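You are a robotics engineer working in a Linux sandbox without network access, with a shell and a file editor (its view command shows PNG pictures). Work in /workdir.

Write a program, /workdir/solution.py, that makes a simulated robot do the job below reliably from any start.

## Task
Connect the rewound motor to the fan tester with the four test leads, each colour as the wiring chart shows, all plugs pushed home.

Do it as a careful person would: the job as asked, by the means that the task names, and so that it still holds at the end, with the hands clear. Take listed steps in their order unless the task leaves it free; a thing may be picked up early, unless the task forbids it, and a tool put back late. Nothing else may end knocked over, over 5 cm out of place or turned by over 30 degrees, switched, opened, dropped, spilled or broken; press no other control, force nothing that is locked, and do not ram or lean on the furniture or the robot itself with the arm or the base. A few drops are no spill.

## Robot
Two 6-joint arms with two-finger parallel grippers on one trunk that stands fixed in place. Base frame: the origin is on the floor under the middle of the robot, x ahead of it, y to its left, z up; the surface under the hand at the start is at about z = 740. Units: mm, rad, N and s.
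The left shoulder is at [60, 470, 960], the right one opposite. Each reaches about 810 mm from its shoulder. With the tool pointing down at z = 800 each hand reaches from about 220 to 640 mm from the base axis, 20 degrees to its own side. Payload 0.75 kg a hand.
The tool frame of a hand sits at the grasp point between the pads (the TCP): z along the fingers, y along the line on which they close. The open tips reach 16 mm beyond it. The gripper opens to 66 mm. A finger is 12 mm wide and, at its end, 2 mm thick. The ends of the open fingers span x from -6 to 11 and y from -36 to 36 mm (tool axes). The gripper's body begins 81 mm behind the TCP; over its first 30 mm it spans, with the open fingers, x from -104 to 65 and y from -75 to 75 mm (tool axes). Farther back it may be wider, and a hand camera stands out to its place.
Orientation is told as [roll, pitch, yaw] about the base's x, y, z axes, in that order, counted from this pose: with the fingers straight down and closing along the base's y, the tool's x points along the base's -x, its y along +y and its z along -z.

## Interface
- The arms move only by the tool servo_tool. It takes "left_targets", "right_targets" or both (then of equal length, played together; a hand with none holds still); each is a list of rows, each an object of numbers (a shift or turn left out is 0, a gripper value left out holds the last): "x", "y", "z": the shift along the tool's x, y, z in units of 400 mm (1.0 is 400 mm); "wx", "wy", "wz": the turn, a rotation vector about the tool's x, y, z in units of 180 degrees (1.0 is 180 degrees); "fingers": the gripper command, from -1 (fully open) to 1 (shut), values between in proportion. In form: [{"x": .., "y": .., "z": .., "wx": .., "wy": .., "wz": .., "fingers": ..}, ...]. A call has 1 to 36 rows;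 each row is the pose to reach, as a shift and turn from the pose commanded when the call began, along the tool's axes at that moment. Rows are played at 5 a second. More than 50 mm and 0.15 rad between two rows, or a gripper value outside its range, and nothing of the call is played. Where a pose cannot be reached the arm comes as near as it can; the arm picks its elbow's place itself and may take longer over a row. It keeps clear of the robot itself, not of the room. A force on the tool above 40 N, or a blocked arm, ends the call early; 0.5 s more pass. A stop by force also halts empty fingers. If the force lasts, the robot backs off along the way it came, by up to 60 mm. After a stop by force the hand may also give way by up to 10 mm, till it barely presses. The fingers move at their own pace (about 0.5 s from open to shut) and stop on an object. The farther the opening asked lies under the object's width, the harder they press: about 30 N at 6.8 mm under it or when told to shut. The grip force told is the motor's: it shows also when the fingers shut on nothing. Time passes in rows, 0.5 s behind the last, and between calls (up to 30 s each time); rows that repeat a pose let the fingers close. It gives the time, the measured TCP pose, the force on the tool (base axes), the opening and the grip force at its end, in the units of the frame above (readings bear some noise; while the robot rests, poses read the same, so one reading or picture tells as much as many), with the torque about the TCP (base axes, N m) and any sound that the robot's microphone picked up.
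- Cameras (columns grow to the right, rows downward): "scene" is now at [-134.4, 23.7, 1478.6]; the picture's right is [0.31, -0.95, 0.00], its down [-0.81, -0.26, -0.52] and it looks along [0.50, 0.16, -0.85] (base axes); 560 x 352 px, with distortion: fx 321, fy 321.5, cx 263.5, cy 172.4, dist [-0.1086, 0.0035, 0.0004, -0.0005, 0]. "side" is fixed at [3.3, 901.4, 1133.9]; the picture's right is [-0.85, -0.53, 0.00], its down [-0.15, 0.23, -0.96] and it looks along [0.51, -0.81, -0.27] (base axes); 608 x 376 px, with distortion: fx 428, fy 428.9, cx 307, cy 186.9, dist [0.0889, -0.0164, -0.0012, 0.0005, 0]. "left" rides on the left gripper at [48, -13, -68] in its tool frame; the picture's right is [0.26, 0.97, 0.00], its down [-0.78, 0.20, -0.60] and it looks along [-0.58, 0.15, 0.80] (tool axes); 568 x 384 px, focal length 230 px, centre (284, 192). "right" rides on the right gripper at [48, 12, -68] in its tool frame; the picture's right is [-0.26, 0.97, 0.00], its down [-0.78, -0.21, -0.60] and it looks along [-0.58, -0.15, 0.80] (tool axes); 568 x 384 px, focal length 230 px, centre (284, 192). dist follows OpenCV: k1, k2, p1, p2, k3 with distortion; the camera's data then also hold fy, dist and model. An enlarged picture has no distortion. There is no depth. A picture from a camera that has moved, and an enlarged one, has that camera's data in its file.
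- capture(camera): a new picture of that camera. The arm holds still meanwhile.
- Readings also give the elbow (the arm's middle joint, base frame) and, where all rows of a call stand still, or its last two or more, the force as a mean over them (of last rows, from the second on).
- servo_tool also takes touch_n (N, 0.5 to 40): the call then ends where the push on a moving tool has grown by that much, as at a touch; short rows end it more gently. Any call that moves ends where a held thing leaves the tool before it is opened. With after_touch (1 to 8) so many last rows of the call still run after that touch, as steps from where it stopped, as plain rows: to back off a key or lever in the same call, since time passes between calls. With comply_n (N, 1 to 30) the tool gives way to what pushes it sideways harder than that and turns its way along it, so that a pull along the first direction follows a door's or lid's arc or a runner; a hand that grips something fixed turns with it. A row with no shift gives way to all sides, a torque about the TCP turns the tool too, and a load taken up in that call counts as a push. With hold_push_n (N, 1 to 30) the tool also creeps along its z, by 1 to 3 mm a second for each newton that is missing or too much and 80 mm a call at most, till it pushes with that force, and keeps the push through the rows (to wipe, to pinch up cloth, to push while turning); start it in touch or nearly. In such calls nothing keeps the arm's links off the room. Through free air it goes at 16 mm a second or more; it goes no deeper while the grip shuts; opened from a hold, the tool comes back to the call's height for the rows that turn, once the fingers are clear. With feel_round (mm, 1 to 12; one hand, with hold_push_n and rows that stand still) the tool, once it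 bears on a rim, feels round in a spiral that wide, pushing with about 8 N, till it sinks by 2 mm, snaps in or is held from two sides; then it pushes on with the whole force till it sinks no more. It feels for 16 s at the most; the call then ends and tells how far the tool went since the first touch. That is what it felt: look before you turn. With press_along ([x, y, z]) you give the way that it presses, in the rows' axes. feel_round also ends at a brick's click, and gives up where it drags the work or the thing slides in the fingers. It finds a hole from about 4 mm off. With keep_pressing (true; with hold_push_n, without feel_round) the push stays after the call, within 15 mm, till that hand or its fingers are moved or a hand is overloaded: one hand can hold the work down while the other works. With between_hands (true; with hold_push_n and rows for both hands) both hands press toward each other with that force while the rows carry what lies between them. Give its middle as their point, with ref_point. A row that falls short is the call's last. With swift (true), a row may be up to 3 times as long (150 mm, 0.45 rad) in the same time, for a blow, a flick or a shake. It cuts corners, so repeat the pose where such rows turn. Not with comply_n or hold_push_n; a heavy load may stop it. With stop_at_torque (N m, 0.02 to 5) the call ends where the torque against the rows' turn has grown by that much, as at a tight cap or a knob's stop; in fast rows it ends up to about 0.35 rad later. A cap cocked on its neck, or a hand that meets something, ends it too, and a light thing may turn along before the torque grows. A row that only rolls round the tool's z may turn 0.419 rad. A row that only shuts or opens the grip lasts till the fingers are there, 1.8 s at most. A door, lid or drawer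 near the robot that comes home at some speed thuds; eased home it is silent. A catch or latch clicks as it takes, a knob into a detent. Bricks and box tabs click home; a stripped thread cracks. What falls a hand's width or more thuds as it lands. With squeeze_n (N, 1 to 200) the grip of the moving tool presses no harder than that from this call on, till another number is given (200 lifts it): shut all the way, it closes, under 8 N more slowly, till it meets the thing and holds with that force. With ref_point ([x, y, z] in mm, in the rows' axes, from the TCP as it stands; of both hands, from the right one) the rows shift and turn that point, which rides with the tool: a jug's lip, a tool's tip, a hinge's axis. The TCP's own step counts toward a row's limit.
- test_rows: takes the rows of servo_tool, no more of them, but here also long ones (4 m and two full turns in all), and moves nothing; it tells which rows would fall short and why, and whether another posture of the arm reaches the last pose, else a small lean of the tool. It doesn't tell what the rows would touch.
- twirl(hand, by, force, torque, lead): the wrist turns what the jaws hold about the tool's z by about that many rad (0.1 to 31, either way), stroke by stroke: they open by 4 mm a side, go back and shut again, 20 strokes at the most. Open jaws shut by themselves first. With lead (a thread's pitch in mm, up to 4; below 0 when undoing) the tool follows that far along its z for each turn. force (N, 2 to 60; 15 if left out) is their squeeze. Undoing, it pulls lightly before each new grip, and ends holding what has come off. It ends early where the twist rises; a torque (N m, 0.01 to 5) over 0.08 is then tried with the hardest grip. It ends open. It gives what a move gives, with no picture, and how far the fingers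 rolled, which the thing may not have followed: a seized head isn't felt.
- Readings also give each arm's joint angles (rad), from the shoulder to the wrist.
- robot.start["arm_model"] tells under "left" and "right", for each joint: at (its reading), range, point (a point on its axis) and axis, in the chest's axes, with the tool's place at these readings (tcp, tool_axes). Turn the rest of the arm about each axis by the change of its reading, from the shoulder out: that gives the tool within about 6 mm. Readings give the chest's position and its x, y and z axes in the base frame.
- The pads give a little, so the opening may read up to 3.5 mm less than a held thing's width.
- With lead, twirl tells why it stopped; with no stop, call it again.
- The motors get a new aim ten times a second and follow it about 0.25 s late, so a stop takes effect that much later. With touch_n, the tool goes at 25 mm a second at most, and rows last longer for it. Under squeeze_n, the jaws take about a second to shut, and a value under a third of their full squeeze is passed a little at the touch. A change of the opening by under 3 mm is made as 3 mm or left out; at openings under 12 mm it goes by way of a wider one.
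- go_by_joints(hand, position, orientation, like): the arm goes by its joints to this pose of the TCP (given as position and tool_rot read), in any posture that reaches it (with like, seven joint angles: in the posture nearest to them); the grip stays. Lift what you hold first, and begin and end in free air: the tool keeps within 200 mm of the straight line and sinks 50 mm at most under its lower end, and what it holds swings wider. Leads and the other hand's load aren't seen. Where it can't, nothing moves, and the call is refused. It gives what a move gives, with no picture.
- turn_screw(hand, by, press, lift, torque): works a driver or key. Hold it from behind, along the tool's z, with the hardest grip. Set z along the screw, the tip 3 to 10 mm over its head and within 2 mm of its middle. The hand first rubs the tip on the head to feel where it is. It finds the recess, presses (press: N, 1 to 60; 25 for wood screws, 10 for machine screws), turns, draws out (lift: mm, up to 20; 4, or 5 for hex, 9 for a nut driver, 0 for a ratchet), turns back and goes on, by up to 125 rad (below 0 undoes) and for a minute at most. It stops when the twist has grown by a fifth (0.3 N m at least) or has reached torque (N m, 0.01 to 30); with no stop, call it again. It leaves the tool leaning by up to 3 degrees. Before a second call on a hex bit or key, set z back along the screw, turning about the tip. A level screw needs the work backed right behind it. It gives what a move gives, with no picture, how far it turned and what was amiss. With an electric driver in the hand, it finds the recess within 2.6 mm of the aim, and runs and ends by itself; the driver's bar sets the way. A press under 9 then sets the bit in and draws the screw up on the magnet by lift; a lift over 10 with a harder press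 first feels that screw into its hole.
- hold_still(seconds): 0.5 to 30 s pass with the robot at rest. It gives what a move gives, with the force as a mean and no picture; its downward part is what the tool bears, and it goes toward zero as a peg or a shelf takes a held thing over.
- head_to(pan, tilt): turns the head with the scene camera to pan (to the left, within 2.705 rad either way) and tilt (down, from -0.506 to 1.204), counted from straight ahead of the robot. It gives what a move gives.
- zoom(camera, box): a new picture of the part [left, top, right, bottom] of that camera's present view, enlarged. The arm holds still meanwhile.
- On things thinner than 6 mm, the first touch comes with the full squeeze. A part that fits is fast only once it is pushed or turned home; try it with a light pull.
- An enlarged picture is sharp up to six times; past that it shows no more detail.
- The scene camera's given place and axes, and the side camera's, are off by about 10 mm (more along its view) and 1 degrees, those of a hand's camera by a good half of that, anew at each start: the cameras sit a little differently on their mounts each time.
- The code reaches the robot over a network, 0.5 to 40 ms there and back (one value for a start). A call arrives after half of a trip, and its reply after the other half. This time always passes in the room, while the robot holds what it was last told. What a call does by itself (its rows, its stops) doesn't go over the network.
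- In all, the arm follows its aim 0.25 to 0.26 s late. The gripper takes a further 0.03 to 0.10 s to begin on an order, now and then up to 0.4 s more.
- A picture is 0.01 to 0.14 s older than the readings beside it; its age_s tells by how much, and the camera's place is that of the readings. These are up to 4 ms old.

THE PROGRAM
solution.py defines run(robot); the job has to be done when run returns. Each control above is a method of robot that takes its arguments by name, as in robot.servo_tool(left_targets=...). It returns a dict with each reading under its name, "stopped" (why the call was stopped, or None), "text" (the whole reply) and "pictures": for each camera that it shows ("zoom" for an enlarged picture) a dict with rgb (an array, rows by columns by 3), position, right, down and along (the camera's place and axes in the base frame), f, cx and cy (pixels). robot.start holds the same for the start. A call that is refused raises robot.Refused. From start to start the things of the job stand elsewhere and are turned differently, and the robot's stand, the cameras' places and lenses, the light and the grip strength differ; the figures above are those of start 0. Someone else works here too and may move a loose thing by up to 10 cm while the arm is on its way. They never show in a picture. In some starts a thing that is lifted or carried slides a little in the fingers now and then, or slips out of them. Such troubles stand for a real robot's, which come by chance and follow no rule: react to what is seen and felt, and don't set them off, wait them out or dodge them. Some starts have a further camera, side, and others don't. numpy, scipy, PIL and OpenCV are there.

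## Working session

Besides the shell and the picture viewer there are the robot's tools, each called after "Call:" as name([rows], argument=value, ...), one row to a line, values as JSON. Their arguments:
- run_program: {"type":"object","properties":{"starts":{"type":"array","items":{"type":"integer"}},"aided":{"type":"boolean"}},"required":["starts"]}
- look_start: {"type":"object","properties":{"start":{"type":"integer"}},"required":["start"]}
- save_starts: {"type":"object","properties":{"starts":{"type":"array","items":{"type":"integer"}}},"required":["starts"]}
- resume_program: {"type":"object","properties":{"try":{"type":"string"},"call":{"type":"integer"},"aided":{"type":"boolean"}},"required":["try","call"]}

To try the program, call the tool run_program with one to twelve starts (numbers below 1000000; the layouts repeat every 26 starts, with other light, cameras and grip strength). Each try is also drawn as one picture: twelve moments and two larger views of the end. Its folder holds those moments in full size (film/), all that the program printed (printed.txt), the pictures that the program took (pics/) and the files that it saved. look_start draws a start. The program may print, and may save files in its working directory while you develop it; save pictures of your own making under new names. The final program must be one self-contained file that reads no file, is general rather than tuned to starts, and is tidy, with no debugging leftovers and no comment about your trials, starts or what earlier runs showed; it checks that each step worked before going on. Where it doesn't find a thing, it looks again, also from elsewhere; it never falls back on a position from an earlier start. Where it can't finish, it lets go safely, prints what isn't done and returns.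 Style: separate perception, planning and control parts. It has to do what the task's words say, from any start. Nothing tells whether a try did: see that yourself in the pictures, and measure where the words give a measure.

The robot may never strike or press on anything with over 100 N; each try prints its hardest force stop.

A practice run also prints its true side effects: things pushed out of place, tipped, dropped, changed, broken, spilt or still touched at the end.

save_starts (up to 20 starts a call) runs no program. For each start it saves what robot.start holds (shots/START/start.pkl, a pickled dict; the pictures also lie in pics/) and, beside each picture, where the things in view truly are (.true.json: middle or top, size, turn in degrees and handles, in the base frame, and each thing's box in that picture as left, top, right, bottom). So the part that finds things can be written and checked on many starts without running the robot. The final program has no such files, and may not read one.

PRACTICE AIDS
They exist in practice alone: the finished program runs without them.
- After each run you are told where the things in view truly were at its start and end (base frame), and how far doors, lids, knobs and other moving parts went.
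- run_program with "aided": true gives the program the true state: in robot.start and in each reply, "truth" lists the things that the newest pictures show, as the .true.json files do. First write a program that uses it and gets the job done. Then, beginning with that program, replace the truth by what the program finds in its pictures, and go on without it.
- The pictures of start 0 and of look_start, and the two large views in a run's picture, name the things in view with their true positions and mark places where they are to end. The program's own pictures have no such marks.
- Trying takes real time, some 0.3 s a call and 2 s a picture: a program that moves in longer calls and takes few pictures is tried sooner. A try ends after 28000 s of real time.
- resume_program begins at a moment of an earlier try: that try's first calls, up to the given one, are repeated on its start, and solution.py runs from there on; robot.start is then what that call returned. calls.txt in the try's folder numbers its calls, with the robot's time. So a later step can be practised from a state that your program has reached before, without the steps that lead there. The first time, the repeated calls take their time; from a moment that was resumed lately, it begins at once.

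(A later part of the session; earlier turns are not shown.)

View /workdir/runs/069_start5216/film.png

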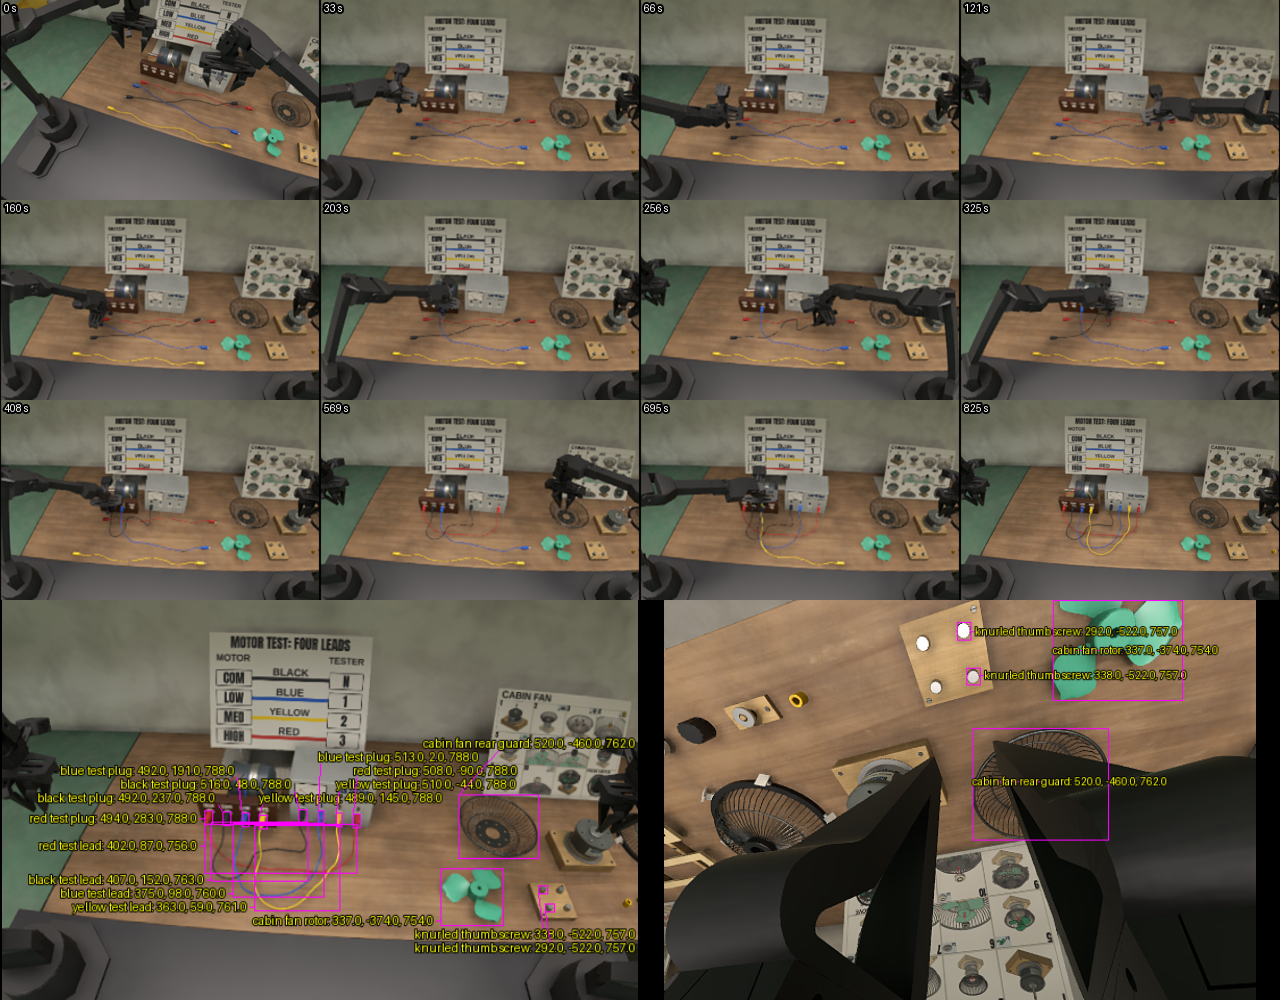

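```bash
cd /workdir/dev; ./build.sh; cat src/a_head.py src/b_view.py src/c_plug.py
```

```text
"""Connect the rewound motor to the fan tester with the four test leads.

The head camera finds the two socket panels and the plugs and reads the wiring chart. Each plug
is then taken from the bench by a tilted hand, lined up with its socket by that hand's camera,
pushed home and checked. Units: mm, rad, N. Poses are in the base frame unless told otherwise.
"""
import copy
import itertools
from dataclasses import dataclass, field, replace

import cv2
import numpy as np
from scipy import ndimage
from scipy.optimize import least_squares
from scipy.spatial.transform import Rotation

# =================================================================================================
# Geometry and the shapes of things
# =================================================================================================

DEG = np.pi / 180
BENCH_Z = 740.0
SIDES = {"left": 1, "right": -1}  # each with the sign of its y
COLOURS = ("black", "blue", "yellow", "red")

# A plug's frame: origin in the middle of its square body, x toward the pin, z up.
BODY_LENGTH, BODY_WIDTH, PIN_LENGTH, PIN_WIDTH, SLEEVE_LENGTH = 30.0, 13.0, 14.0, 4.0, 10.0
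PIN_TIP = BODY_LENGTH / 2 + PIN_LENGTH
PLUG_Z = BENCH_Z + BODY_WIDTH / 2
PROUD_DEPTH = 10.0  # about so far the pin is in when a plug has not snapped home

# A panel's frame: origin on its face amid the sockets, x into the panel, y to the left, z up.
SOCKET_PITCH = 46.0
SOCKET_Y = SOCKET_PITCH * np.array([1.5, 0.5, -0.5, -1.5])
SOCKET_Z = BENCH_Z + 48.5
RING_RADIUS, HOLE_RADIUS = 10.55, 2.15
SIGHT_BIAS = (-1.6, 0.0, 1.1)  # where a held pin truly is, from where the hand's camera puts it

# The instruments behind their panels, as blocks: from x, to x, half width, height over the bench.
INSTRUMENT_BLOCKS = {"motor": ((0, 30, 100, 86), (30, 145, 100, 130)), "tester": ((0, 130, 105, 150),)}

FINGER_END, WIDE_OPEN = 16.0, 66.0
FINGERTIPS, DOWN = np.array([0, 0, FINGER_END]), np.array([0.0, 0.0, -1.0])
TOOL_DOWN = np.diag([-1.0, 1.0, -1.0])


def unit(vector):
    vector = np.asarray(vector, float)
    return vector / np.maximum(np.linalg.norm(vector, axis=-1, keepdims=True), 1e-9)


def wrapped(angle):
    return (angle + np.pi) % (2 * np.pi) - np.pi


def ramp(value, low, high):
    return np.clip((value - low) / (high - low), 0.0, 1.0)


def grid(*axes):
    """All combinations of the axes' values, one to a row."""
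    return np.stack(np.meshgrid(*axes, indexing="ij"), -1).reshape(-1, len(axes)).astype(float)


def turn(axes, *angles):
    """The rotation by these angles about the named axes, each carried along by those before."""
    return Rotation.from_euler(axes.upper(), angles if len(angles) > 1 else angles[0]).as_matrix()


class Pose:
    """A rigid placement. pose @ pose chains two of them, pose @ points carries points."""

    def __init__(self, position=(0, 0, 0), axes=None):
        self.position = np.array(position, float)
        self.axes = np.eye(3) if axes is None else np.array(axes, float)

    def __matmul__(self, other):
        if isinstance(other, Pose):
            return Pose(self @ other.position, self.axes @ other.axes)
        return np.asarray(other, float) @ self.axes.T + self.position

    @property
    def inverse(self):
        return Pose(-self.position @ self.axes, self.axes.T)

    @property
    def heading(self):
        return np.arctan2(self.axes[1, 0], self.axes[0, 0])

    @property
    def level(self):
        return level_pose(*self.position, self.heading)

    def shifted(self, shift):
        """This pose, moved along the axes that it is given in."""
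        return Pose(self.position + shift, self.axes)

    def stepped(self, step):
        """This pose, moved by a shift and a rotation vector in its own axes."""
        return self @ Pose(step[:3], Rotation.from_rotvec(step[3:]).as_matrix())

    def step_to(self, other):
        gap = self.inverse @ other
        return np.r_[gap.position, Rotation.from_matrix(gap.axes).as_rotvec()]


def level_pose(x, y, z, heading):
    return Pose((x, y, z), turn("z", heading))


def finger_corners(sign, opening, length=60.0):
    """Corners of one finger in the tool frame: of its end first, then of a cut this far behind."""
    corners = []
    for back in (0.0, length):
        inner, outer = opening / 2 + 0.09 * back, opening / 2 + 1.4 + 0.442 * back
        near, far = 5.06 + 0.217 * back, -5.06 - 0.316 * back
        corners += [(x, sign * y, FINGER_END - back)
                    for x, y in ((near, inner), (far, inner), (far, outer), (near, outer))]
    return np.array(corners)


def rounded_body(radius=1.5):
    """Points on the eight rounded corners of a plug's body."""
    half = np.array([BODY_LENGTH, BODY_WIDTH, BODY_WIDTH]) / 2 - radius
    octant = unit(grid(*[range(4)] * 3)[1:]) * radius + half
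    return (grid(*[(-1, 1)] * 3)[:, None] * octant).reshape(-1, 3)


def turned_part(*cuts):
    """Points on circles about the x axis, each given as (x, radius)."""
    angle = np.linspace(0, 2 * np.pi, 24, endpoint=False)
    return np.array([(x, r * np.cos(a), r * np.sin(a)) for x, r in cuts for a in angle])


PLUG_BODY = rounded_body()
PLUG_PIN = turned_part((BODY_LENGTH / 2, PIN_WIDTH / 2), (PIN_TIP - 2, PIN_WIDTH / 2), (PIN_TIP, 0.5))
PLUG_SLEEVE = turned_part((-BODY_LENGTH / 2, 4.2), (-BODY_LENGTH / 2 - SLEEVE_LENGTH, 3.0))
PLUG_CORD = turned_part((-BODY_LENGTH / 2 - SLEEVE_LENGTH + 1, 3.0), (-45, 8.0))


# =================================================================================================
# Perception: pictures and outline fitting
# =================================================================================================

class View:
    """A picture with its camera's pose (x right, y down, z along the view)."""

    def __init__(self, picture, camera=None, tool=None, opening=None):
        self.rgb = np.asarray(picture["rgb"], np.float32)
        axes = np.stack([picture["right"], picture["down"], picture["along"]], 1)
        self.camera = camera or Pose(picture["position"], Rotation.from_matrix(axes).as_matrix())
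        self.focal = np.array([picture["f"], picture.get("fy") or picture["f"]])
        self.centre = np.array([picture["cx"], picture["cy"]]) - 0.5
        self.bulge = 0.0 if picture.get("dist") is None else picture["dist"][0]
        self.size = np.array(self.rgb.shape[1::-1])
        self.tool = tool
        self.clear = np.ones(self.rgb.shape[:2], np.float32)
        if opening is not None:
            for sign in (1, -1):
                self.hide(tool @ finger_corners(sign, opening, 72.0), 0.3)

    def project(self, points):
        local = self.camera.inverse @ points
        flat = local[..., :2] / np.maximum(local[..., 2:], 1.0)
        if self.bulge:
            flat = flat * (1 + self.bulge * np.minimum((flat ** 2).sum(-1, keepdims=True), 2.0))
        return flat * self.focal + self.centre

    def rays(self, pixels):
        flat = (np.asarray(pixels, float) - self.centre) / self.focal
        return np.concatenate([flat, np.ones_like(flat[..., :1])], -1) @ self.camera.axes.T

    def on_plane(self, pixels, plane, axis):
        """Where the pixels' rays meet the plane across this axis of a pose, in that pose's frame."""
        origin, rays = plane.inverse @ self.camera.position, self.rays(pixels) @ plane.axes
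        return origin - rays * (origin[axis] / rays[..., axis:axis + 1])

    def scale_at(self, point):
        """Pixels to a millimetre at this point."""
        return self.focal[0] / max((self.camera.inverse @ point)[2], 1.0)

    def silhouette(self, points, margin=0.0):
        """Mask of the convex shape spanned by the points, grown by a margin in mm."""
        mask = np.zeros(self.clear.shape, np.uint8)
        hull = np.round(cv2.convexHull(self.project(points).astype(np.float32)) * 8).astype(np.int32)
        cv2.fillConvexPoly(mask, hull, 1, shift=3)
        if margin:
            width = 2 * round(margin * self.scale_at(points.mean(0))) + 1
            cv2.polylines(mask, [hull], True, 1, min(width, 99), shift=3)
        return mask.astype(np.float32)

    def hide(self, points, margin):
        """Mark what the convex shape covers as not to be relied on."""
        self.clear = self.clear * (1 - self.silhouette(points, margin))

    def warp(self, image, points):
        """The image at a two-dimensional array of points; 0 outside the picture."""
        return sample(image, self.project(points))


def sample(image, pixels):
    """The image between its pixels, at an array of places of any shape; 0 outside."""
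    places = np.asarray(pixels, np.float32).reshape(-1, 2)
    count = len(places)
    places = np.pad(places, ((0, -count % 512), (0, 0))).reshape(-1, 512, 2)
    if not count:
        return np.zeros(np.shape(pixels)[:-1] + image.shape[2:], np.float32)
    values = cv2.remap(image, np.clip(places, -1e4, 1e4), None, cv2.INTER_LINEAR)
    return values.reshape((-1,) + image.shape[2:])[:count].reshape(np.shape(pixels)[:-1] + image.shape[2:])


def blurred(image, sigma):
    return cv2.GaussianBlur(image, (0, 0), sigma)


@dataclass
class Edges:
    """Points of a model's outline in one view; the image falls off along their normals."""
    view: View
    image: np.ndarray
    points: np.ndarray
    normals: np.ndarray
    least_step: float


def outline_normals(view, pose, points, tangents, outward):
    """Unit normals, in the picture, of an outline with these tangents and outward directions."""
    here = view.project(pose @ points)
    along = unit(view.project(pose @ (points + 0.01 * tangents)) - here)
    normals = along[:, ::-1] * (1, -1)
    side = ((view.project(pose @ (points + 0.01 * outward)) - here) * normals).sum(1)
    return normals * np.sign(side)[:, None]


def convex_outline(view, pose, cloud, spacing):
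    """Evenly spread points of a convex shape's outline, with their normals in the picture."""
    pixels = view.project(pose @ cloud)
    order = cv2.convexHull(pixels.astype(np.float32), returnPoints=False)[:, 0]
    order = np.r_[order, order[0]]
    sides = np.diff(pixels[order], axis=0)
    run = np.r_[0, np.cumsum(np.linalg.norm(sides, axis=1))]
    at = np.arange(0, run[-1], max(spacing * view.scale_at(pose.position), 1.5))
    points = np.stack([np.interp(at, run, cloud[order, axis]) for axis in range(3)], 1)
    normals = unit(sides[np.searchsorted(run, at, "right") - 1])[:, ::-1] * (1, -1)
    side = ((view.project(pose @ points) - pixels.mean(0)) * normals).sum(1)
    return points, normals * np.sign(side)[:, None]


def search_edges(edges, pose, reach):
    """For each outline point the sharpest fall of the image within reach (mm) along its normal.

    Returns the pixels found, whether each point can be seen, and whether it showed an edge.
    """
    view = edges.view
    half = max(2.5, reach * view.scale_at(pose @ edges.points.mean(0)))
    offsets = np.arange(-np.ceil(half) - 2, np.ceil(half) + 2.1, 0.5)
    start = view.project(pose @ edges.points)
    lines = start[:, None] + offsets[:, None] * edges.normals[:, None]
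    across = edges.normals[:, None, ::-1] * (1, -1)
    profile = sum(sample(edges.image, lines + k * across) for k in (-1, 0, 1)) / 3
    usable = ndimage.minimum_filter1d(sample(view.clear, lines), 7, axis=1) > 0.9
    fall = -ndimage.gaussian_filter1d(profile, 1.8, axis=1, order=1, mode="nearest") * 6
    fall = np.where(usable, fall, 0.0)
    best = (fall * (1 - 0.3 * (offsets / half) ** 2))[:, 3:-3].argmax(1) + 3
    rows = np.arange(len(best))
    before, peak, after = (fall[rows, best + k] for k in (-1, 0, 1))
    between = np.clip((before - after) / np.minimum(2 * (before - 2 * peak + after), -1e-9), -1, 1)
    found = start + (offsets[best] + 0.5 * between)[:, None] * edges.normals
    good = (peak > edges.least_step) & usable[rows, best - 1] & usable[rows, best + 1]
    return found, usable[:, len(offsets) // 2], good


@dataclass
class Fit:
    """A fitted pose, the share of the visible outline that agrees with it, and how much did."""
    pose: Pose
    share: float
    count: int


def fit_outline(outline, guess, spread, reaches, prior=None, tolerance=0.35):
    """Move a model till its outline lies on the pictures' edges.

    outline(pose) gives a list of Edges. spread is the doubt (mm, rad) in the prior pose along its
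    own axes. The search narrows through the reaches (mm); tolerance (mm) is what counts as agreeing.
    """
    pose, prior, stiffness = guess, prior or guess, 1 / np.asarray(spread, float)
    visible, agreeing = 0, 0
    for reach in reaches:
        matches, visible = [], 0
        for edges in outline(pose):
            if len(edges.points):
                found, seen, good = search_edges(edges, pose, reach)
                visible += (seen | good).sum()
                scale = edges.view.scale_at(pose @ edges.points.mean(0))
                matches.append((edges.view, edges.points[good], found[good], edges.normals[good] / scale))
        if sum(len(match[1]) for match in matches) < 6:
            return Fit(pose, 0.0, 0)

        def misses(trial):
            return np.concatenate([((view.project(trial @ points) - found) * normals).sum(1)
                                   for view, points, found, normals in matches])

        for narrowing in (1.0, 0.5, 0.25, 0.15):
            miss = misses(pose)
            slopes = np.stack([misses(pose.stepped(s)) - miss for s in np.eye(6) * 1e-4], 1) / 1e-4
            width = max(reach * narrowing, 0.4 * tolerance)
            weight = 1 / (1 + (miss / width) ** 2) / (width + tolerance)
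            step = np.linalg.lstsq(np.r_[slopes * weight[:, None], np.diag(stiffness)],
                                   np.r_[-miss * weight, pose.step_to(prior) * stiffness], rcond=None)[0]
            pose = pose.stepped(step)
        agreeing = int((np.abs(misses(pose)) < tolerance).sum())
    return Fit(pose, agreeing / max(visible, 1), agreeing)


def best_fit(fits, enough=0.85):
    """The best of the fits; those after one that is good enough are not worked out."""
    tried = []
    for fit in fits:
        tried.append(fit)
        if fit.share > enough and fit.count > 45:
            break
    return max(tried, key=lambda fit: fit.count * fit.share)


def calibrate_hand_camera(picture, stated, opening):
    """The hand camera's true pose in the tool frame, from its stated one and the open fingers' outline."""
    view = View(picture, stated)
    darkness = -blurred(view.rgb.max(2), 0.7)
    points, tangents, outward = [], [], []
    for sign in (1, -1):
        corners = finger_corners(sign, opening, 1.0)
        for first, second, length, count, out in ((3, 7, 32, 14, (1, sign, 0)), (1, 5, 50, 14, (-1, 0, 0)),
                                                  (0, 1, 1, 6, (0, 0, 1))):
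            run = (corners[second] - corners[first]) * length
            points += [corners[first] + run * part for part in np.linspace(0.12, 0.9, count)]
            tangents += [unit(run)] * count
            outward += [out] * count
    points, tangents, outward = np.array(points), np.array(tangents), np.array(outward, float)

    def outline(pose):
        return [Edges(view, darkness, points, outline_normals(view, pose, points, tangents, outward), 10.0)]

    shifts = sorted(grid(*[(0, -10, 10, -20, 20)] * 2, (0, -12, 12)), key=np.linalg.norm)
    fit = best_fit(fit_outline(outline, Pose(shift), (6, 6, 6, 0.012, 0.012, 0.012), (12, 8, 4, 2, 1, 1), Pose(), 0.2)
                   for shift in shifts)
    return fit.pose.inverse @ stated, fit.share


# =================================================================================================
# Perception: plugs
# =================================================================================================

# Weights of red, green and blue that make each plug stand out from wood, shadow and panels.
CONTRAST = {"black": (-2, 0, 1), "red": (1, -2, 0), "yellow": (0, 1, -2), "blue": (-1.3, 0, 1)}


def against_wood(view):
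    """The logarithms of each pixel's red, green and blue over those of the bench top about it."""
    logs = np.log(blurred(view.rgb, 0.8) + 4)
    coarse = logs[::4, ::4]
    warm, cool = coarse[..., 0] - coarse[..., 1], coarse[..., 2] - coarse[..., 1]
    woody = (warm > 0.08) & (warm < 0.55) & (cool < -0.08) & (cool > -0.6) & (coarse[..., 1] > np.log(45))
    woody &= view.clear[::4, ::4] > 0
    usual = np.median(coarse[woody], 0) if woody.sum() > 100 else np.log((140, 108, 82))
    weight = np.float32(woody & (np.ptp(coarse - usual, axis=2) < 0.25))
    near = blurred(np.float32(coarse - usual) * weight[..., None], 10) / (blurred(weight, 10)[..., None] + 0.05)
    return logs - usual - cv2.resize(near, view.size.tolist())


def colour_mask(view, colour):
    """From 0 to 1: how surely each pixel shows a plug of this colour, even in a highlight, or "wood"."""
    logs = against_wood(view)
    red, blue, light = logs[..., 0] - logs[..., 1], logs[..., 2] - logs[..., 1], logs[..., 1]
    factors = {
        "red": [(red, 0.3, 0.6), (logs[..., 0], -0.9, -0.6)],
        "yellow": [(blue + red - 0.5 * light.clip(0), -0.35, -0.6), (blue, 0.0, -0.12), (red, 0.45, 0.25),
                   (light, -0.9, -0.6)],
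        "blue": [(blue, 0.35, 0.6), (red, -0.25, -0.42)],
        "black": [(blue - red, 0.05, 0.2), (light + 2 * red, -0.3, -0.65), (blue - red, 1.1, 0.8)],
        "wood": [(np.hypot(red, blue), 0.3, 0.2), (light, -1.1, -0.8)],
    }[colour]
    mask = np.prod([ramp(*factor) for factor in factors], 0)
    if colour == "black":
        grey = ramp(blue - red, 0.15, 0.25) * ramp(blue - red, 0.75, 0.6)
        mask = np.maximum(mask, grey * ndimage.binary_fill_holes(mask > 0.3))
    return (mask * view.clear).astype(np.float32)


def other_leads(view, colour):
    """For each colour other than this, from 0 to 1: how surely each pixel shows its lead."""
    masks = {name: colour_mask(view, name) for name in COLOURS}
    masks["black"] *= 1 if colour == "black" else ramp(against_wood(view)[..., 1], -0.3, -0.6)
    return {name: mask * (1 - masks[colour]) for name, mask in masks.items() if name != colour}


def free_of_others(view, colour):
    """From 0 to 1: how surely each pixel shows no lead of another colour than this."""
    return 1 - np.max(list(other_leads(view, colour).values()), 0)


def front_edge(views):
    """The x at which the bench top ends toward the robot, or goes out of sight."""
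    xs, ys = np.arange(430.0, 150, -3), np.arange(-200.0, 400, 4)
    places = grid(xs, ys, (BENCH_Z,)).reshape(len(xs), len(ys), 3)
    wood = np.max([view.warp(view.rgb[..., 1] * colour_mask(view, "wood"), places) for view in views], 0)
    light = np.percentile(wood, 70, axis=1)
    return xs[np.argmax(np.r_[light, -1] < 0.7 * np.median(light[:30])) - 1]


def clutter_gauge(views, colour):
    """A function that tells what share of the bench about a plug's pose is taken up, other than by its own lead."""
    masks = [np.maximum(colour_mask(view, "wood"), colour_mask(view, colour)) * free_of_others(view, colour)
             for view in views]
    patch = grid(np.arange(-32, 33, 4), np.arange(-22, 23, 2), (-4,))
    return lambda plug: 1 - max(view.warp(mask, plug @ patch).mean() for view, mask in zip(views, masks))


def plug_match(view, mask, places, headings):
    """How well a plug lying at each of the places with each of the headings explains the mask."""
    sight = places.mean(0) - view.camera.position
    smear = sight[:2] / abs(sight[2]) * BODY_WIDTH / 2
    body = grid(np.linspace(-13, 13, 7), (-5, 0, 5))
    sleeve, pin = grid((-19, -22, -25), (0,)), grid((22, 26), (0,))
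    cord = grid((-34, -42), np.arange(-9, 10, 3))
    scores = np.empty((len(places), len(headings)))
    for index, heading in enumerate(headings):
        axes = turn("z", heading)[:, :2]
        ahead, aside = np.abs(smear @ axes[:2]) + (BODY_LENGTH / 2 + 2.5, BODY_WIDTH / 2 + 2.5)
        border = np.r_[grid(np.linspace(-12, 12, 5), (-aside, aside)), grid((ahead,), (-5, 5))]

        def seen(pattern):
            return view.warp(mask, places[:, None] + pattern @ axes.T)

        tail = seen(cord).reshape(len(places), 2, -1).max(2).mean(1)
        scores[:, index] = (seen(body).mean(1) - seen(border).mean(1)
                            + 0.15 * (seen(sleeve).mean(1) + tail) - 0.1 * seen(pin).mean(1))
    return scores


def align_plug(view, mask, guess, reach, swing):
    """The level pose within a reach and a swing of a guess that best explains the mask: (score, pose)."""
    place, heading = guess.position, guess.heading
    for shifts, turns in ((np.arange(-reach, reach + 1, 3.0), np.arange(-swing, swing + 1, 12.0)),
                          (np.arange(-3, 3.1, 1.0), np.arange(-10, 11, 2.5))):
        near, headings = place + grid(shifts, shifts, (0,)), heading + turns * DEG
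        scores = ndimage.uniform_filter1d(plug_match(view, mask, near, headings), 3, axis=1, mode="nearest")
        at, angle = np.unravel_index(scores.argmax(), scores.shape)
        place, heading = near[at], headings[angle]
    return scores.max(), level_pose(*place, wrapped(heading))


def find_plugs(view, colour, centre, extent):
    """Plugs of this colour on the bench within the extent about a centre, as (score, pose)."""
    mask, wood = colour_mask(view, colour), colour_mask(view, "wood")
    xs, ys = (np.arange(c - e, c + e, 1.5) for c, e in zip(centre, extent))
    places = grid(xs, ys, (PLUG_Z,)).reshape(len(xs), len(ys), 3)
    top = view.warp(mask, places)
    blobs = (blurred(top, 3.0) - blurred(top, 10.0)) * (blurred(view.warp(wood, places), 12.0) > 0.2)
    peaks = np.argwhere((blobs == ndimage.maximum_filter(blobs, 17)) & (blobs > 0.3))
    plugs = []
    for peak in sorted(map(tuple, peaks), key=lambda at: -blobs[at])[:14]:
        score, pose = align_plug(view, mask, Pose(places[peak]), 9, 180)
        whole = view.warp(view.clear, pose @ grid((-16, 0, 16), (-7, 7), (0,))).min() > 0.9
        flanks = [view.warp(wood, pose @ grid(np.arange(-15, 16, 5), sign * np.array((13, 17, 22)), (0,))).mean()
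                  for sign in (1, -1)]
        if whole and np.mean(flanks) > 0.3 and (colour != "black" or min(flanks) > 0.15):
            plugs.append((score, pose))
    return best_apart(plugs)


def best_apart(plugs, least_score=0.7):
    """The scored plugs that are good enough, best first, without repeats."""
    kept = []
    for score, pose in sorted(plugs, key=lambda plug: -plug[0]):
        if score > least_score and all(np.linalg.norm(pose.position - p.position) > 40 for _, p in kept):
            kept.append((score, pose))
    return kept


def plug_contrast(view, colour):
    """An image in which a plug of this colour is lighter than what lies about it."""
    return blurred(view.rgb @ np.float32(CONTRAST[colour]), 0.8)


def fit_plug(view, image, guess, spread, reaches, flanks=True):
    """Fit a plug's body and cable sleeve to a close view, with or without the lower edges of its flanks."""
    near_end = np.sign((guess.inverse @ view.camera.position)[0])

    def outline(pose):
        edges = []
        for part, others in ((PLUG_BODY, (PLUG_PIN, PLUG_SLEEVE, PLUG_CORD)), (PLUG_SLEEVE, (PLUG_BODY, PLUG_CORD))):
            points, normals = convex_outline(view, pose, part, 0.5)
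            covered = sum(view.silhouette(pose @ other, 0.5) for other in others)
            free = sample(covered, view.project(pose @ points)) < 0.1
            if part is PLUG_BODY and not flanks:
                free &= (points[:, 2] > BODY_WIDTH / 2 - 2.5) | (points[:, 0] * near_end > BODY_LENGTH / 2 - 1.4)
            edges.append(Edges(view, image, points[free], normals[free], 12.0))
        return edges

    return fit_outline(outline, guess, spread, reaches)


def fit_lying_plug(view, colour, guess, spread, reach=15):
    """Fit a plug that lies within a reach of a guess. It may be propped up or rolled by a cord.

    A black plug differs from its shadow by hue alone, and its flanks mirror the bench.
    """
    image = plug_contrast(view, colour)
    if colour == "black":
        image = image / 2 + np.log(blurred(view.rgb, 0.9) + 6) @ np.float32((-150, 0, 150))
    _, aligned = align_plug(view, colour_mask(view, colour), guess, reach, 12)
    nearer = unit(view.camera.position - aligned.position)
    shifted = [(aligned.shifted(step * nearer) @ Pose(shift), spread)
               for step in (0, 8) for shift in grid((0, -5, 5), (0, -4, 4), (0,))]
    propped = [(aligned @ Pose(axes=turn("yx", pitch, roll)), np.maximum(spread, (0, 0, 0, 0.3, 0.1, 0)))
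               for pitch, roll in grid((0, -0.2, 0.2), (0, -0.4, 0.4, 0.78))]
    starts = [(guess, spread)] + shifted + propped
    return best_fit(fit_plug(view, image, *start, (4, 2, 1, 1), colour != "black") for start in starts)


def unrolled(plug):
    """A plug's pose without its roll about the pin."""
    return Pose(plug.position, turn("zy", plug.heading, -np.arcsin(plug.axes[2, 0])))


def lies_reversed(view, colour, plug):
    """Whether the nearer end of a fitted plug shows the pin in place of the sleeve, or the other way round."""
    end = np.sign((plug.inverse @ view.camera.position)[0])
    across = unrolled(plug) @ grid((23 * end, 24 * end), np.arange(-6, 6.1, 0.5), (0,))
    width = 12.5 * view.warp(colour_mask(view, colour), across).mean()
    unhidden = view.warp(view.clear * free_of_others(view, colour), across[:, None]).mean()
    log("direction", end, width, unhidden)  #DBG
    return width > 5 if end > 0 else width < 2 and unhidden > 0.7


def leading_colour(covers):
    """The colour that covers most of a patch, given at points a millimetre apart; None if too little is covered."""
    areas = {name: cover.sum() for name, cover in covers.items()}
    log("cover", len(next(iter(covers.values()))), [(k, v) for k, v in areas.items() if v > 0.5])  #DBG
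    return max(areas, key=areas.get) if sum(areas.values()) > 15 else None


def lead_across(view, colour, plug):
    """The colour of another lead that lies across a fitted plug's body, or None."""
    top = unrolled(plug) @ grid(np.arange(-13, 14), np.arange(-3, 4), (BODY_WIDTH / 2,))
    return leading_colour({name: view.warp(mask, top) for name, mask in other_leads(view, colour).items()})


def lead_beside(views, colour, held):
    """The colour of another lead that all views show along a held plug's flank, with wood beyond it; or None."""
    strips, covers = grid(np.arange(-30, -9), np.r_[-10:-5, 6:11], (-3,)), {}
    for view in views:
        beyond = view.warp(colour_mask(view, "wood"), view.tool @ held @ (strips + np.sign(strips) * (0, 7, 0)))
        for name, mask in other_leads(view, colour).items():
            covers[name] = covers.get(name, 1) * view.warp(mask, view.tool @ held @ strips) * beyond
        dbg(view, "caught", [view.tool @ held @ strips[::3]])  #DBG
    return leading_colour(covers)


def fit_held_plug(view, colour, held):
    """Fit the plug between the fingers, allowing for a slide. Poses are in the tool frame."""
    image = plug_contrast(view, colour)
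    slides = [(0, 0, 0), (-5, 0, 0), (5, 0, 0), (0, -3, 0), (0, 3, 0), (0, 0, -0.2), (0, 0, 0.2),
              (10, 0, 0), (-10, 0, 0)]
    best = best_fit(fit_plug(view, image, view.tool @ held.stepped((ahead, 0, up, 0, pitch, 0)),
                             (3, 0.3, 3, 0.005, 0.04, 0.005), (2.5, 1.5, 1, 1)) for ahead, up, pitch in slides)
    return Fit(view.tool.inverse @ best.pose, best.share, best.count)


def hide_plug(view, pose):
    for part in (PLUG_BODY, PLUG_PIN, PLUG_SLEEVE):
        view.hide(pose @ part, 0.5)
```

```bash
cd /workdir/dev; cat src/d_panel.py src/e_chart.py src/h_kin.py
```

```text
# =================================================================================================
# Perception: socket panels
# =================================================================================================

@dataclass
class Panel:
    """An instrument's socket panel: its pose, its print, and the colours plugged in, by socket.

    proud holds the sockets whose plugs have not snapped home yet.
    """
    name: str
    pose: Pose
    pattern: np.ndarray
    words: np.ndarray
    plugs: dict = field(default_factory=dict)
    proud: set = field(default_factory=set)


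def facing(face, socket, roll, gap, above=0.0):
    """The pose of a plug that points at a socket with its tip this gap before a panel's face."""
    return face @ Pose((-PIN_TIP - gap, SOCKET_Y[socket], above), turn("x", roll))


def hide_standing_plugs(view, face, sockets):
    for socket in sockets:
        view.hide(face @ grid((-44, 0), SOCKET_Y[socket] + np.array((-8, 8)), (-8, 8)), 0.5)


def shows_plug(view, face, socket, colour):
    """Whether a plug of this colour stands in the socket."""
    top = facing(face, socket, 0.0, -PIN_LENGTH) @ grid(np.arange(-12, 13, 3), (-3, 0, 3), (BODY_WIDTH / 2,))
    log("inspect", colour, view.warp(colour_mask(view, colour), top).mean())  #DBG
    return view.warp(colour_mask(view, colour), top).mean() > 0.3


def circle(radius, count):
    """Points of a circle on a panel's face, about its origin."""
    angle = np.linspace(0, 2 * np.pi, count, endpoint=False)
    return radius * np.stack([0 * angle, np.cos(angle), np.sin(angle)], 1)


def find_socket_rows(view, centre, extent):
    """Rows of four sockets (dark holes amid even, light rings) near a place, as (score, pose)."""
    light = np.log(blurred(view.rgb[..., 0], 0.7) + 4)
    xs, ys = (np.arange(c - e, c + e, 1.0) for c, e in zip(centre, extent))
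    places = grid(xs, ys, (SOCKET_Z,)).reshape(len(xs), len(ys), 3)
    ring = np.stack([view.warp(light, places + point) for point in circle(6.5, 10)])
    holes = np.clip(2 * ring.min(0) - ring.max(0) - view.warp(light, places), 0, 0.5)
    holes = ndimage.maximum_filter(holes * (view.warp(view.clear, places) > 0.9), 3)
    headings = np.arange(-50, 50.1, 1.0) * DEG
    scores = np.zeros((len(headings),) + holes.shape, np.float32)
    for score, heading in zip(scores, headings):
        for y in SOCKET_Y:
            shift = np.array([[1, 0, -y * np.cos(heading)], [0, 1, y * np.sin(heading)]])
            score += cv2.warpAffine(holes, shift, holes.shape[::-1]) / 2
    scores, rows = ndimage.uniform_filter(scores, 3), []
    for _ in range(2):
        angle, i, j = np.unravel_index(scores.argmax(), scores.shape)
        rows.append((scores[angle, i, j], level_pose(*places[i, j], headings[angle])))
        scores[:, np.linalg.norm(places - places[i, j], axis=2) < 170] = 0
    return best_apart(rows, 0.8)


def face_points(ys, zs):
    """Points of a panel's face as the rows and columns of a picture taken from the front."""
    return np.stack(np.broadcast_arrays(0.0, ys[None, ::-1], zs[::-1, None]), -1)


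def face_pattern(view, pose, margin=(0, 0)):
    """The print about the sockets, 1 mm a pixel and freed of shading, and where it can be seen."""
    aside, up = margin
    pixels = view.project(pose @ face_points(np.arange(-95.0 - aside, 96 + aside), np.arange(-15.0 - up, 33 + up)))
    seen = (sample(view.clear, pixels) > 0.9).astype(np.float32)
    light = np.sqrt(sample(view.rgb[..., 0], pixels)) * seen
    fine, coarse = (blurred(light, sigma) / (blurred(seen, sigma) + 1e-3) for sigma in (1.2, 5.0))
    return (fine - coarse) * seen, seen


def match_face(view, panel, guess, reach):
    """Where a panel's print shows within reach (aside, up) of a guess, or nearer or farther: (correlation, pose)."""
    pattern, weight = panel.pattern.copy(), np.ones_like(panel.pattern)
    for socket in panel.plugs:
        column = int(95 - SOCKET_Y[socket])
        pattern[22:, column - 16:column + 17] = weight[22:, column - 16:column + 17] = 0

    def best_at(depth, roll):
        pose = guess @ Pose((-depth * (guess.inverse @ view.camera.position)[0], 0, 0), turn("x", roll * DEG))
        image, seen = face_pattern(view, pose, reach)
        product, shown, power = (cv2.matchTemplate(first, second, cv2.TM_CCORR) for first, second in (
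            (image, pattern), (seen, pattern ** 2), (image ** 2, weight)))
        scores = product / np.sqrt(np.maximum(shown, 0.5 * (pattern ** 2).sum()) * np.maximum(power, 1.0))
        row, column = np.unravel_index(scores.argmax(), scores.shape)
        return scores.max(), pose @ Pose((0, reach[0] - column, reach[1] - row)), depth, roll

    best = (0.0, guess, 0.0, 0.0)
    for depths, rolls in ((np.arange(-0.3, 0.31, 0.05), np.arange(-12, 13, 4)), ((-0.02, 0, 0.02), (-1.5, 0, 1.5))):
        best = max((best_at(*trial) for trial in grid(depths, rolls) + best[2:]), key=lambda match: match[0])
    return best[:2]


def fit_sockets(views, guess, spread, reaches, prior=None):
    """Fit a panel's pose to its rings and holes, in views taken from one camera pose."""
    lights = [blurred(view.rgb[..., 0], 0.7) for view in views]

    def outline(pose):
        edges = []
        for radius, count, sign, step in ((RING_RADIUS, 48, 1, 5.0), (HOLE_RADIUS, 20, -1, 20.0)):
            outward = np.tile(circle(1.0, count), (4, 1))
            points = radius * outward + np.repeat(grid((0,), SOCKET_Y, (0,)), count, 0)
            for view, light in zip(views, lights):
                normals = outline_normals(view, pose, points, np.cross((1, 0, 0), outward), outward)
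                edges.append(Edges(view, sign * light, points, normals, step))
        return edges

    return fit_outline(outline, guess, spread, reaches, prior)


def row_slip(view, panel, face):
    """How far aside of this pose, by whole sockets, a panel's words are read; None if none is read."""
    ranked = sorted(((socket_words(view, face @ Pose((0, slip, 0))) * panel.words).sum(1).max(), slip)
                    for slip in SOCKET_PITCH * np.arange(-2, 3))
    (second, _), (best, slip) = ranked[-2:]
    log("words", best, second, slip)  #DBG
    return slip if best > max(0.92, second + 0.06) else None


def locate_sockets(view, panel, guess):
    """A panel near a guess in a hand's view: (pose, likeness of its print, whether its words bear that out)."""
    likeness, face = match_face(view, panel, guess, (100, 44))
    for _ in range(2):
        bare = copy.copy(view)
        hide_standing_plugs(bare, face, panel.plugs)
        fit = fit_sockets([bare], face, (20, 20, 20, 0.1, 0.1, 0.1), (3, 2, 1, 1), guess)
        dbg(view, "high", ringpts(fit.pose))  #DBG
        log("lookout", likeness, fmt(guess.step_to(fit.pose)), fit.share, fit.count)  #DBG
        face = fit.pose if fit.share > 0.4 else face
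        slip = row_slip(view, panel, face)
        if not slip:
            break
        face = face @ Pose((0, slip, 0))
    return face, likeness, slip == 0


def stood_on_bench(view, face):
    """The upright pose, at the sockets' known height, that shows them where this pose does."""
    ends = view.on_plane(view.project(face @ grid((0,), SOCKET_Y[::3], (0,))), Pose((0, 0, SOCKET_Z)), 2)
    across = ends[0] - ends[1]
    return level_pose(*ends.mean(0)[:2], SOCKET_Z, np.arctan2(-across[0], across[1]))


def fit_upright(view, guess):
    """Fit the pose of a panel that stands on the bench to a view from afar."""
    return stood_on_bench(view, fit_sockets([view], guess, (3, 3, 0.3, 0.003, 0.003, 0.05), (2, 1, 1)).pose)


def follow_panel(view, panel):
    """A panel's pose in a view from afar. It is the old one unless the words show it elsewhere."""
    for swing in (0, 15, -15, 28, -28):
        likeness, face = match_face(view, panel, panel.pose @ Pose(axes=turn("z", swing * DEG)), (115, 50))
        face = stood_on_bench(view, face)
        moved = panel.pose.step_to(face)
        log("track", panel.name, swing, likeness, fmt(moved))  #DBG
        if likeness > 0.45 and np.linalg.norm(moved[:3]) < 4 and abs(moved[5]) < 2 * DEG:
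            break
        if likeness > 0.55:
            bare = copy.copy(view)
            hide_standing_plugs(bare, face, panel.plugs)
            face = fit_upright(bare, face)
            slip = row_slip(view, panel, face)
            if slip is not None:
                return face @ Pose((0, slip, 0))
    return panel.pose


def describe_panel(view, face):
    """The panel at this pose. The motor's is dark and the tester's light."""
    ring, ground = (np.median(view.warp(view.rgb[..., 1], face @ circle(radius, 12) + face.axes[:, 1] * 23))
                    for radius in (6.5, 15.0))
    name = "motor" if ground < 0.5 * ring else "tester"
    return Panel(name, face, face_pattern(view, face)[0], socket_words(view, face))

# =================================================================================================
# Perception: the wiring chart
# =================================================================================================

def ink_colour(passed):
    """The name of an ink that lets this share of the paper's red, green and blue through."""
    red, green, blue = passed
    if max(passed) - min(passed) < 0.15:
        return "black"
    return "blue" if blue > red else "yellow" if green - blue > red - green else "red"


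def find_chart_bars(view, middle):
    """The chart's coloured bars about an upright plane through a point, or None.

    Returns each colour's left and right end in that plane, which need not be the board's own.
    """
    plane = Pose(middle) @ face_points(np.arange(-560.0, 561), np.arange(-200.0, 261))
    image = blurred(view.warp(view.rgb, plane), 0.8)
    paper = cv2.morphologyEx(image, cv2.MORPH_CLOSE, np.ones((45, 1))) + 1
    passed = image / paper
    ink = (passed.min(2) < 0.68) & (paper.min(2) > 0.6 * paper.max(2)) & (paper.min(2) > 60)
    labels, _ = ndimage.label(ndimage.binary_opening(ink, np.ones((5, 21))))
    bars = {colour: [] for colour in COLOURS}
    for index, (_, span) in enumerate(ndimage.find_objects(labels), 1):
        if 130 < span.stop - span.start < 300:
            rows, columns = np.nonzero(labels == index)
            line = np.polyfit(columns, rows, 1)
            if np.std(rows - np.polyval(line, columns)) < 4.5:
                ends = [plane[0, x] - (0, 0, np.polyval(line, x)) for x in (span.start, span.stop - 1)]
                bars[ink_colour(np.median(passed[rows, columns], 0))].append(np.array(ends))

    def unevenness(stack):
        steps = np.diff(sorted(stack, key=lambda bar: bar[0, 2]), axis=0)
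        return np.abs(steps - steps.mean(0)).max()

    stack = min(itertools.product(*bars.values()), key=unevenness, default=None)
    return dict(zip(COLOURS, stack)) if stack and unevenness(stack) < 12 else None


def word_shape(patch):
    """The word amid a patch, brought to a standard place and size."""
    ink = np.abs(patch - np.median(np.r_[patch[0], patch[-1], patch[:, 0], patch[:, -1]]))
    strength = np.percentile(ink, 97) + 1e-3
    labels, _ = ndimage.label(ink > 0.45 * strength)
    rim = np.r_[labels[0], labels[-1], labels[:, 0], labels[:, -1], 0]
    rows, columns = np.nonzero(~np.isin(labels, rim))
    if len(rows) < 20:
        return np.zeros(48 * 24)
    places = grid(np.linspace(-2.1, 2.1, 48), np.linspace(-2.0, 2.0, 24))
    places = places * (columns.std(), rows.std()) + (columns.mean(), rows.mean())
    shape = blurred(sample(ink.astype(np.float32), places).reshape(48, 24), 1.0).ravel()
    return unit(shape - shape.mean())


def chart_words(view, bars, end):
    """The shapes of the words at the left (0) or right (1) ends of the bars, in COLOURS' order."""
    rows = sorted(COLOURS, key=lambda colour: -bars[colour][0, 2])
    ends = view.project(np.concatenate([bars[colour] for colour in rows]))
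    to_picture = cv2.findHomography(grid(range(4), (0, 1)), ends)[0]
    box = grid(np.linspace(-0.345, 0.345, 48), np.linspace(-0.195, 0.195, 86)).reshape(48, 86, 2)
    boxes = [box + (rows.index(colour), 1.235 if end else -0.235) for colour in COLOURS]
    return np.array([word_shape(sample(view.rgb[..., 1], cv2.perspectiveTransform(box, to_picture)))
                     for box in boxes])


def socket_words(view, pose):
    """The shapes of the words printed above a panel's sockets."""
    patch = face_points(np.arange(-22, 22, 0.4), np.arange(11, 32, 0.4))
    return np.array([word_shape(view.warp(view.rgb[..., 1], pose @ (patch + (0, y, 0)))) for y in SOCKET_Y])


def match_words(on_chart, on_panel):
    """Each colour's socket by the likeness of the words, or None if that is in doubt."""
    likeness = on_chart @ on_panel.T
    ranked = sorted((likeness[range(4), order].sum(), order) for order in itertools.permutations(range(4)))
    (second, _), (best, order) = ranked[-2:]
    return dict(zip(COLOURS, order)) if best > 2.2 and best - second > 0.15 else None

# =================================================================================================
# Planning: the arms' kinematics
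# =================================================================================================

SHOULDERS = {side: np.array([60.0, 470.0 * sign, 960.0]) for side, sign in SIDES.items()}
UPPER_ARM, FOREARM, HAND_LENGTH = 305.8, 300.0, 200.0
JOINT_SLACK = np.array([0.008, 0.028, 0.02, 0.022, 0.012, 0.03])
JOINT_FRICTION = np.array([0.003, 0.012, 0.007, 0.0055, 0.008, 0.0045])  # as the bend that it holds
JOINT_STIFFNESS = np.array([60e3, 250e3, 270e3, 25e3, 70e3, 10e3])  # N mm to a radian

# The usual errors: of the joints' readings, of the head's view of the bench, of a panel's pose as a hand sees it.
OFFSET_SPREAD = np.array([1.4, 1.4, 1.2, 4.0, 1.5, 1.2]) * DEG
HEAD_SPREAD = 20.0
SIGHTING_SPREAD = np.array([1.5, 1.5, 1.5, 0.4 * DEG, 3 * DEG, 0.6 * DEG])


def joint_angles(side, pose):
    """Waist, upper arm's lean, elbow, forearm roll, wrist bend and wrist roll for a tool pose.

    Where the wrist lies out of reach, the arm is told as stretched toward it.
    """
    x, y, z = pose.position - HAND_LENGTH * pose.axes[:, 2] - SHOULDERS[side]
    span, waist, slope = np.linalg.norm((x, y, z)), np.arctan2(y, x), np.arctan2(np.hypot(x, y), z)
    raised, dropped = (np.arccos(np.clip((a * a + span * span - b * b) / (2 * a * span), -1, 1))
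                       for a, b in ((UPPER_ARM, FOREARM), (FOREARM, UPPER_ARM)))
    hand = turn("zy", waist, slope + dropped).T @ pose.axes
    return np.array([waist, slope - raised, raised + dropped, np.arctan2(hand[1, 2], hand[0, 2]),
                     np.arccos(np.clip(hand[2, 2], -1, 1)), np.arctan2(hand[2, 1], -hand[2, 0])])


def arm_frames(side, joints):
    """The poses of elbow, wrist and tool at these joint angles."""
    waist, lean, elbow, *hand = joints
    upper = Pose(SHOULDERS[side], turn("zy", waist, lean)) @ Pose((0, 0, UPPER_ARM), turn("y", elbow))
    wrist = upper @ Pose((0, 0, FOREARM), turn("zyz", *hand))
    return upper, wrist, wrist @ Pose((0, 0, HAND_LENGTH))


def offset_pose(side, pose, offsets):
    """Where a tool pose comes to lie when the joints are turned by these offsets."""
    joints = joint_angles(side, pose)
    return pose @ arm_frames(side, joints)[2].inverse @ arm_frames(side, joints + offsets)[2]


def jacobian(side, pose):
    """How the tool's position and its turn about the base's axes change with each joint."""
    joints = joint_angles(side, pose)
    here = arm_frames(side, joints)[2]
    steps = np.array([here.step_to(arm_frames(side, joints + nudge)[2]) for nudge in np.eye(6) * 1e-5]) / 1e-5
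    return np.r_[here.axes @ steps.T[:3], here.axes @ steps.T[3:]]


@dataclass
class Sighting:
    """A panel's pose as the head saw it and, in the tool frame, as a hand did at this reading."""
    side: str
    reading: Pose
    by_head: Pose
    by_hand: Pose


def fit_offsets(sightings):
    """The offsets of the joints' readings, by side, and the head camera's shift that make sightings agree.

    Each hand sights one panel, which the head may have put a little wrong on top of that shift.
    """
    spread = np.r_[OFFSET_SPREAD, 3, 3, 0, 0, 0, DEG]

    def unpack(values):
        offsets, errors = np.hsplit(values[2:].reshape(2, -1) * spread, 2)
        return dict(zip(SIDES, offsets)), np.r_[values[:2] * HEAD_SPREAD, 0], dict(zip(SIDES, errors))

    def misses(values):
        offsets, shift, errors = unpack(values)
        return np.concatenate([values] + [
            (offset_pose(s.side, s.reading, offsets[s.side]) @ s.by_hand).step_to(
                s.by_head.shifted(shift).stepped(errors[s.side])) / SIGHTING_SPREAD for s in sightings])

    return unpack(least_squares(misses, np.zeros(2 + 2 * len(spread)), loss="soft_l1", f_scale=2.0).x)[:2]
```

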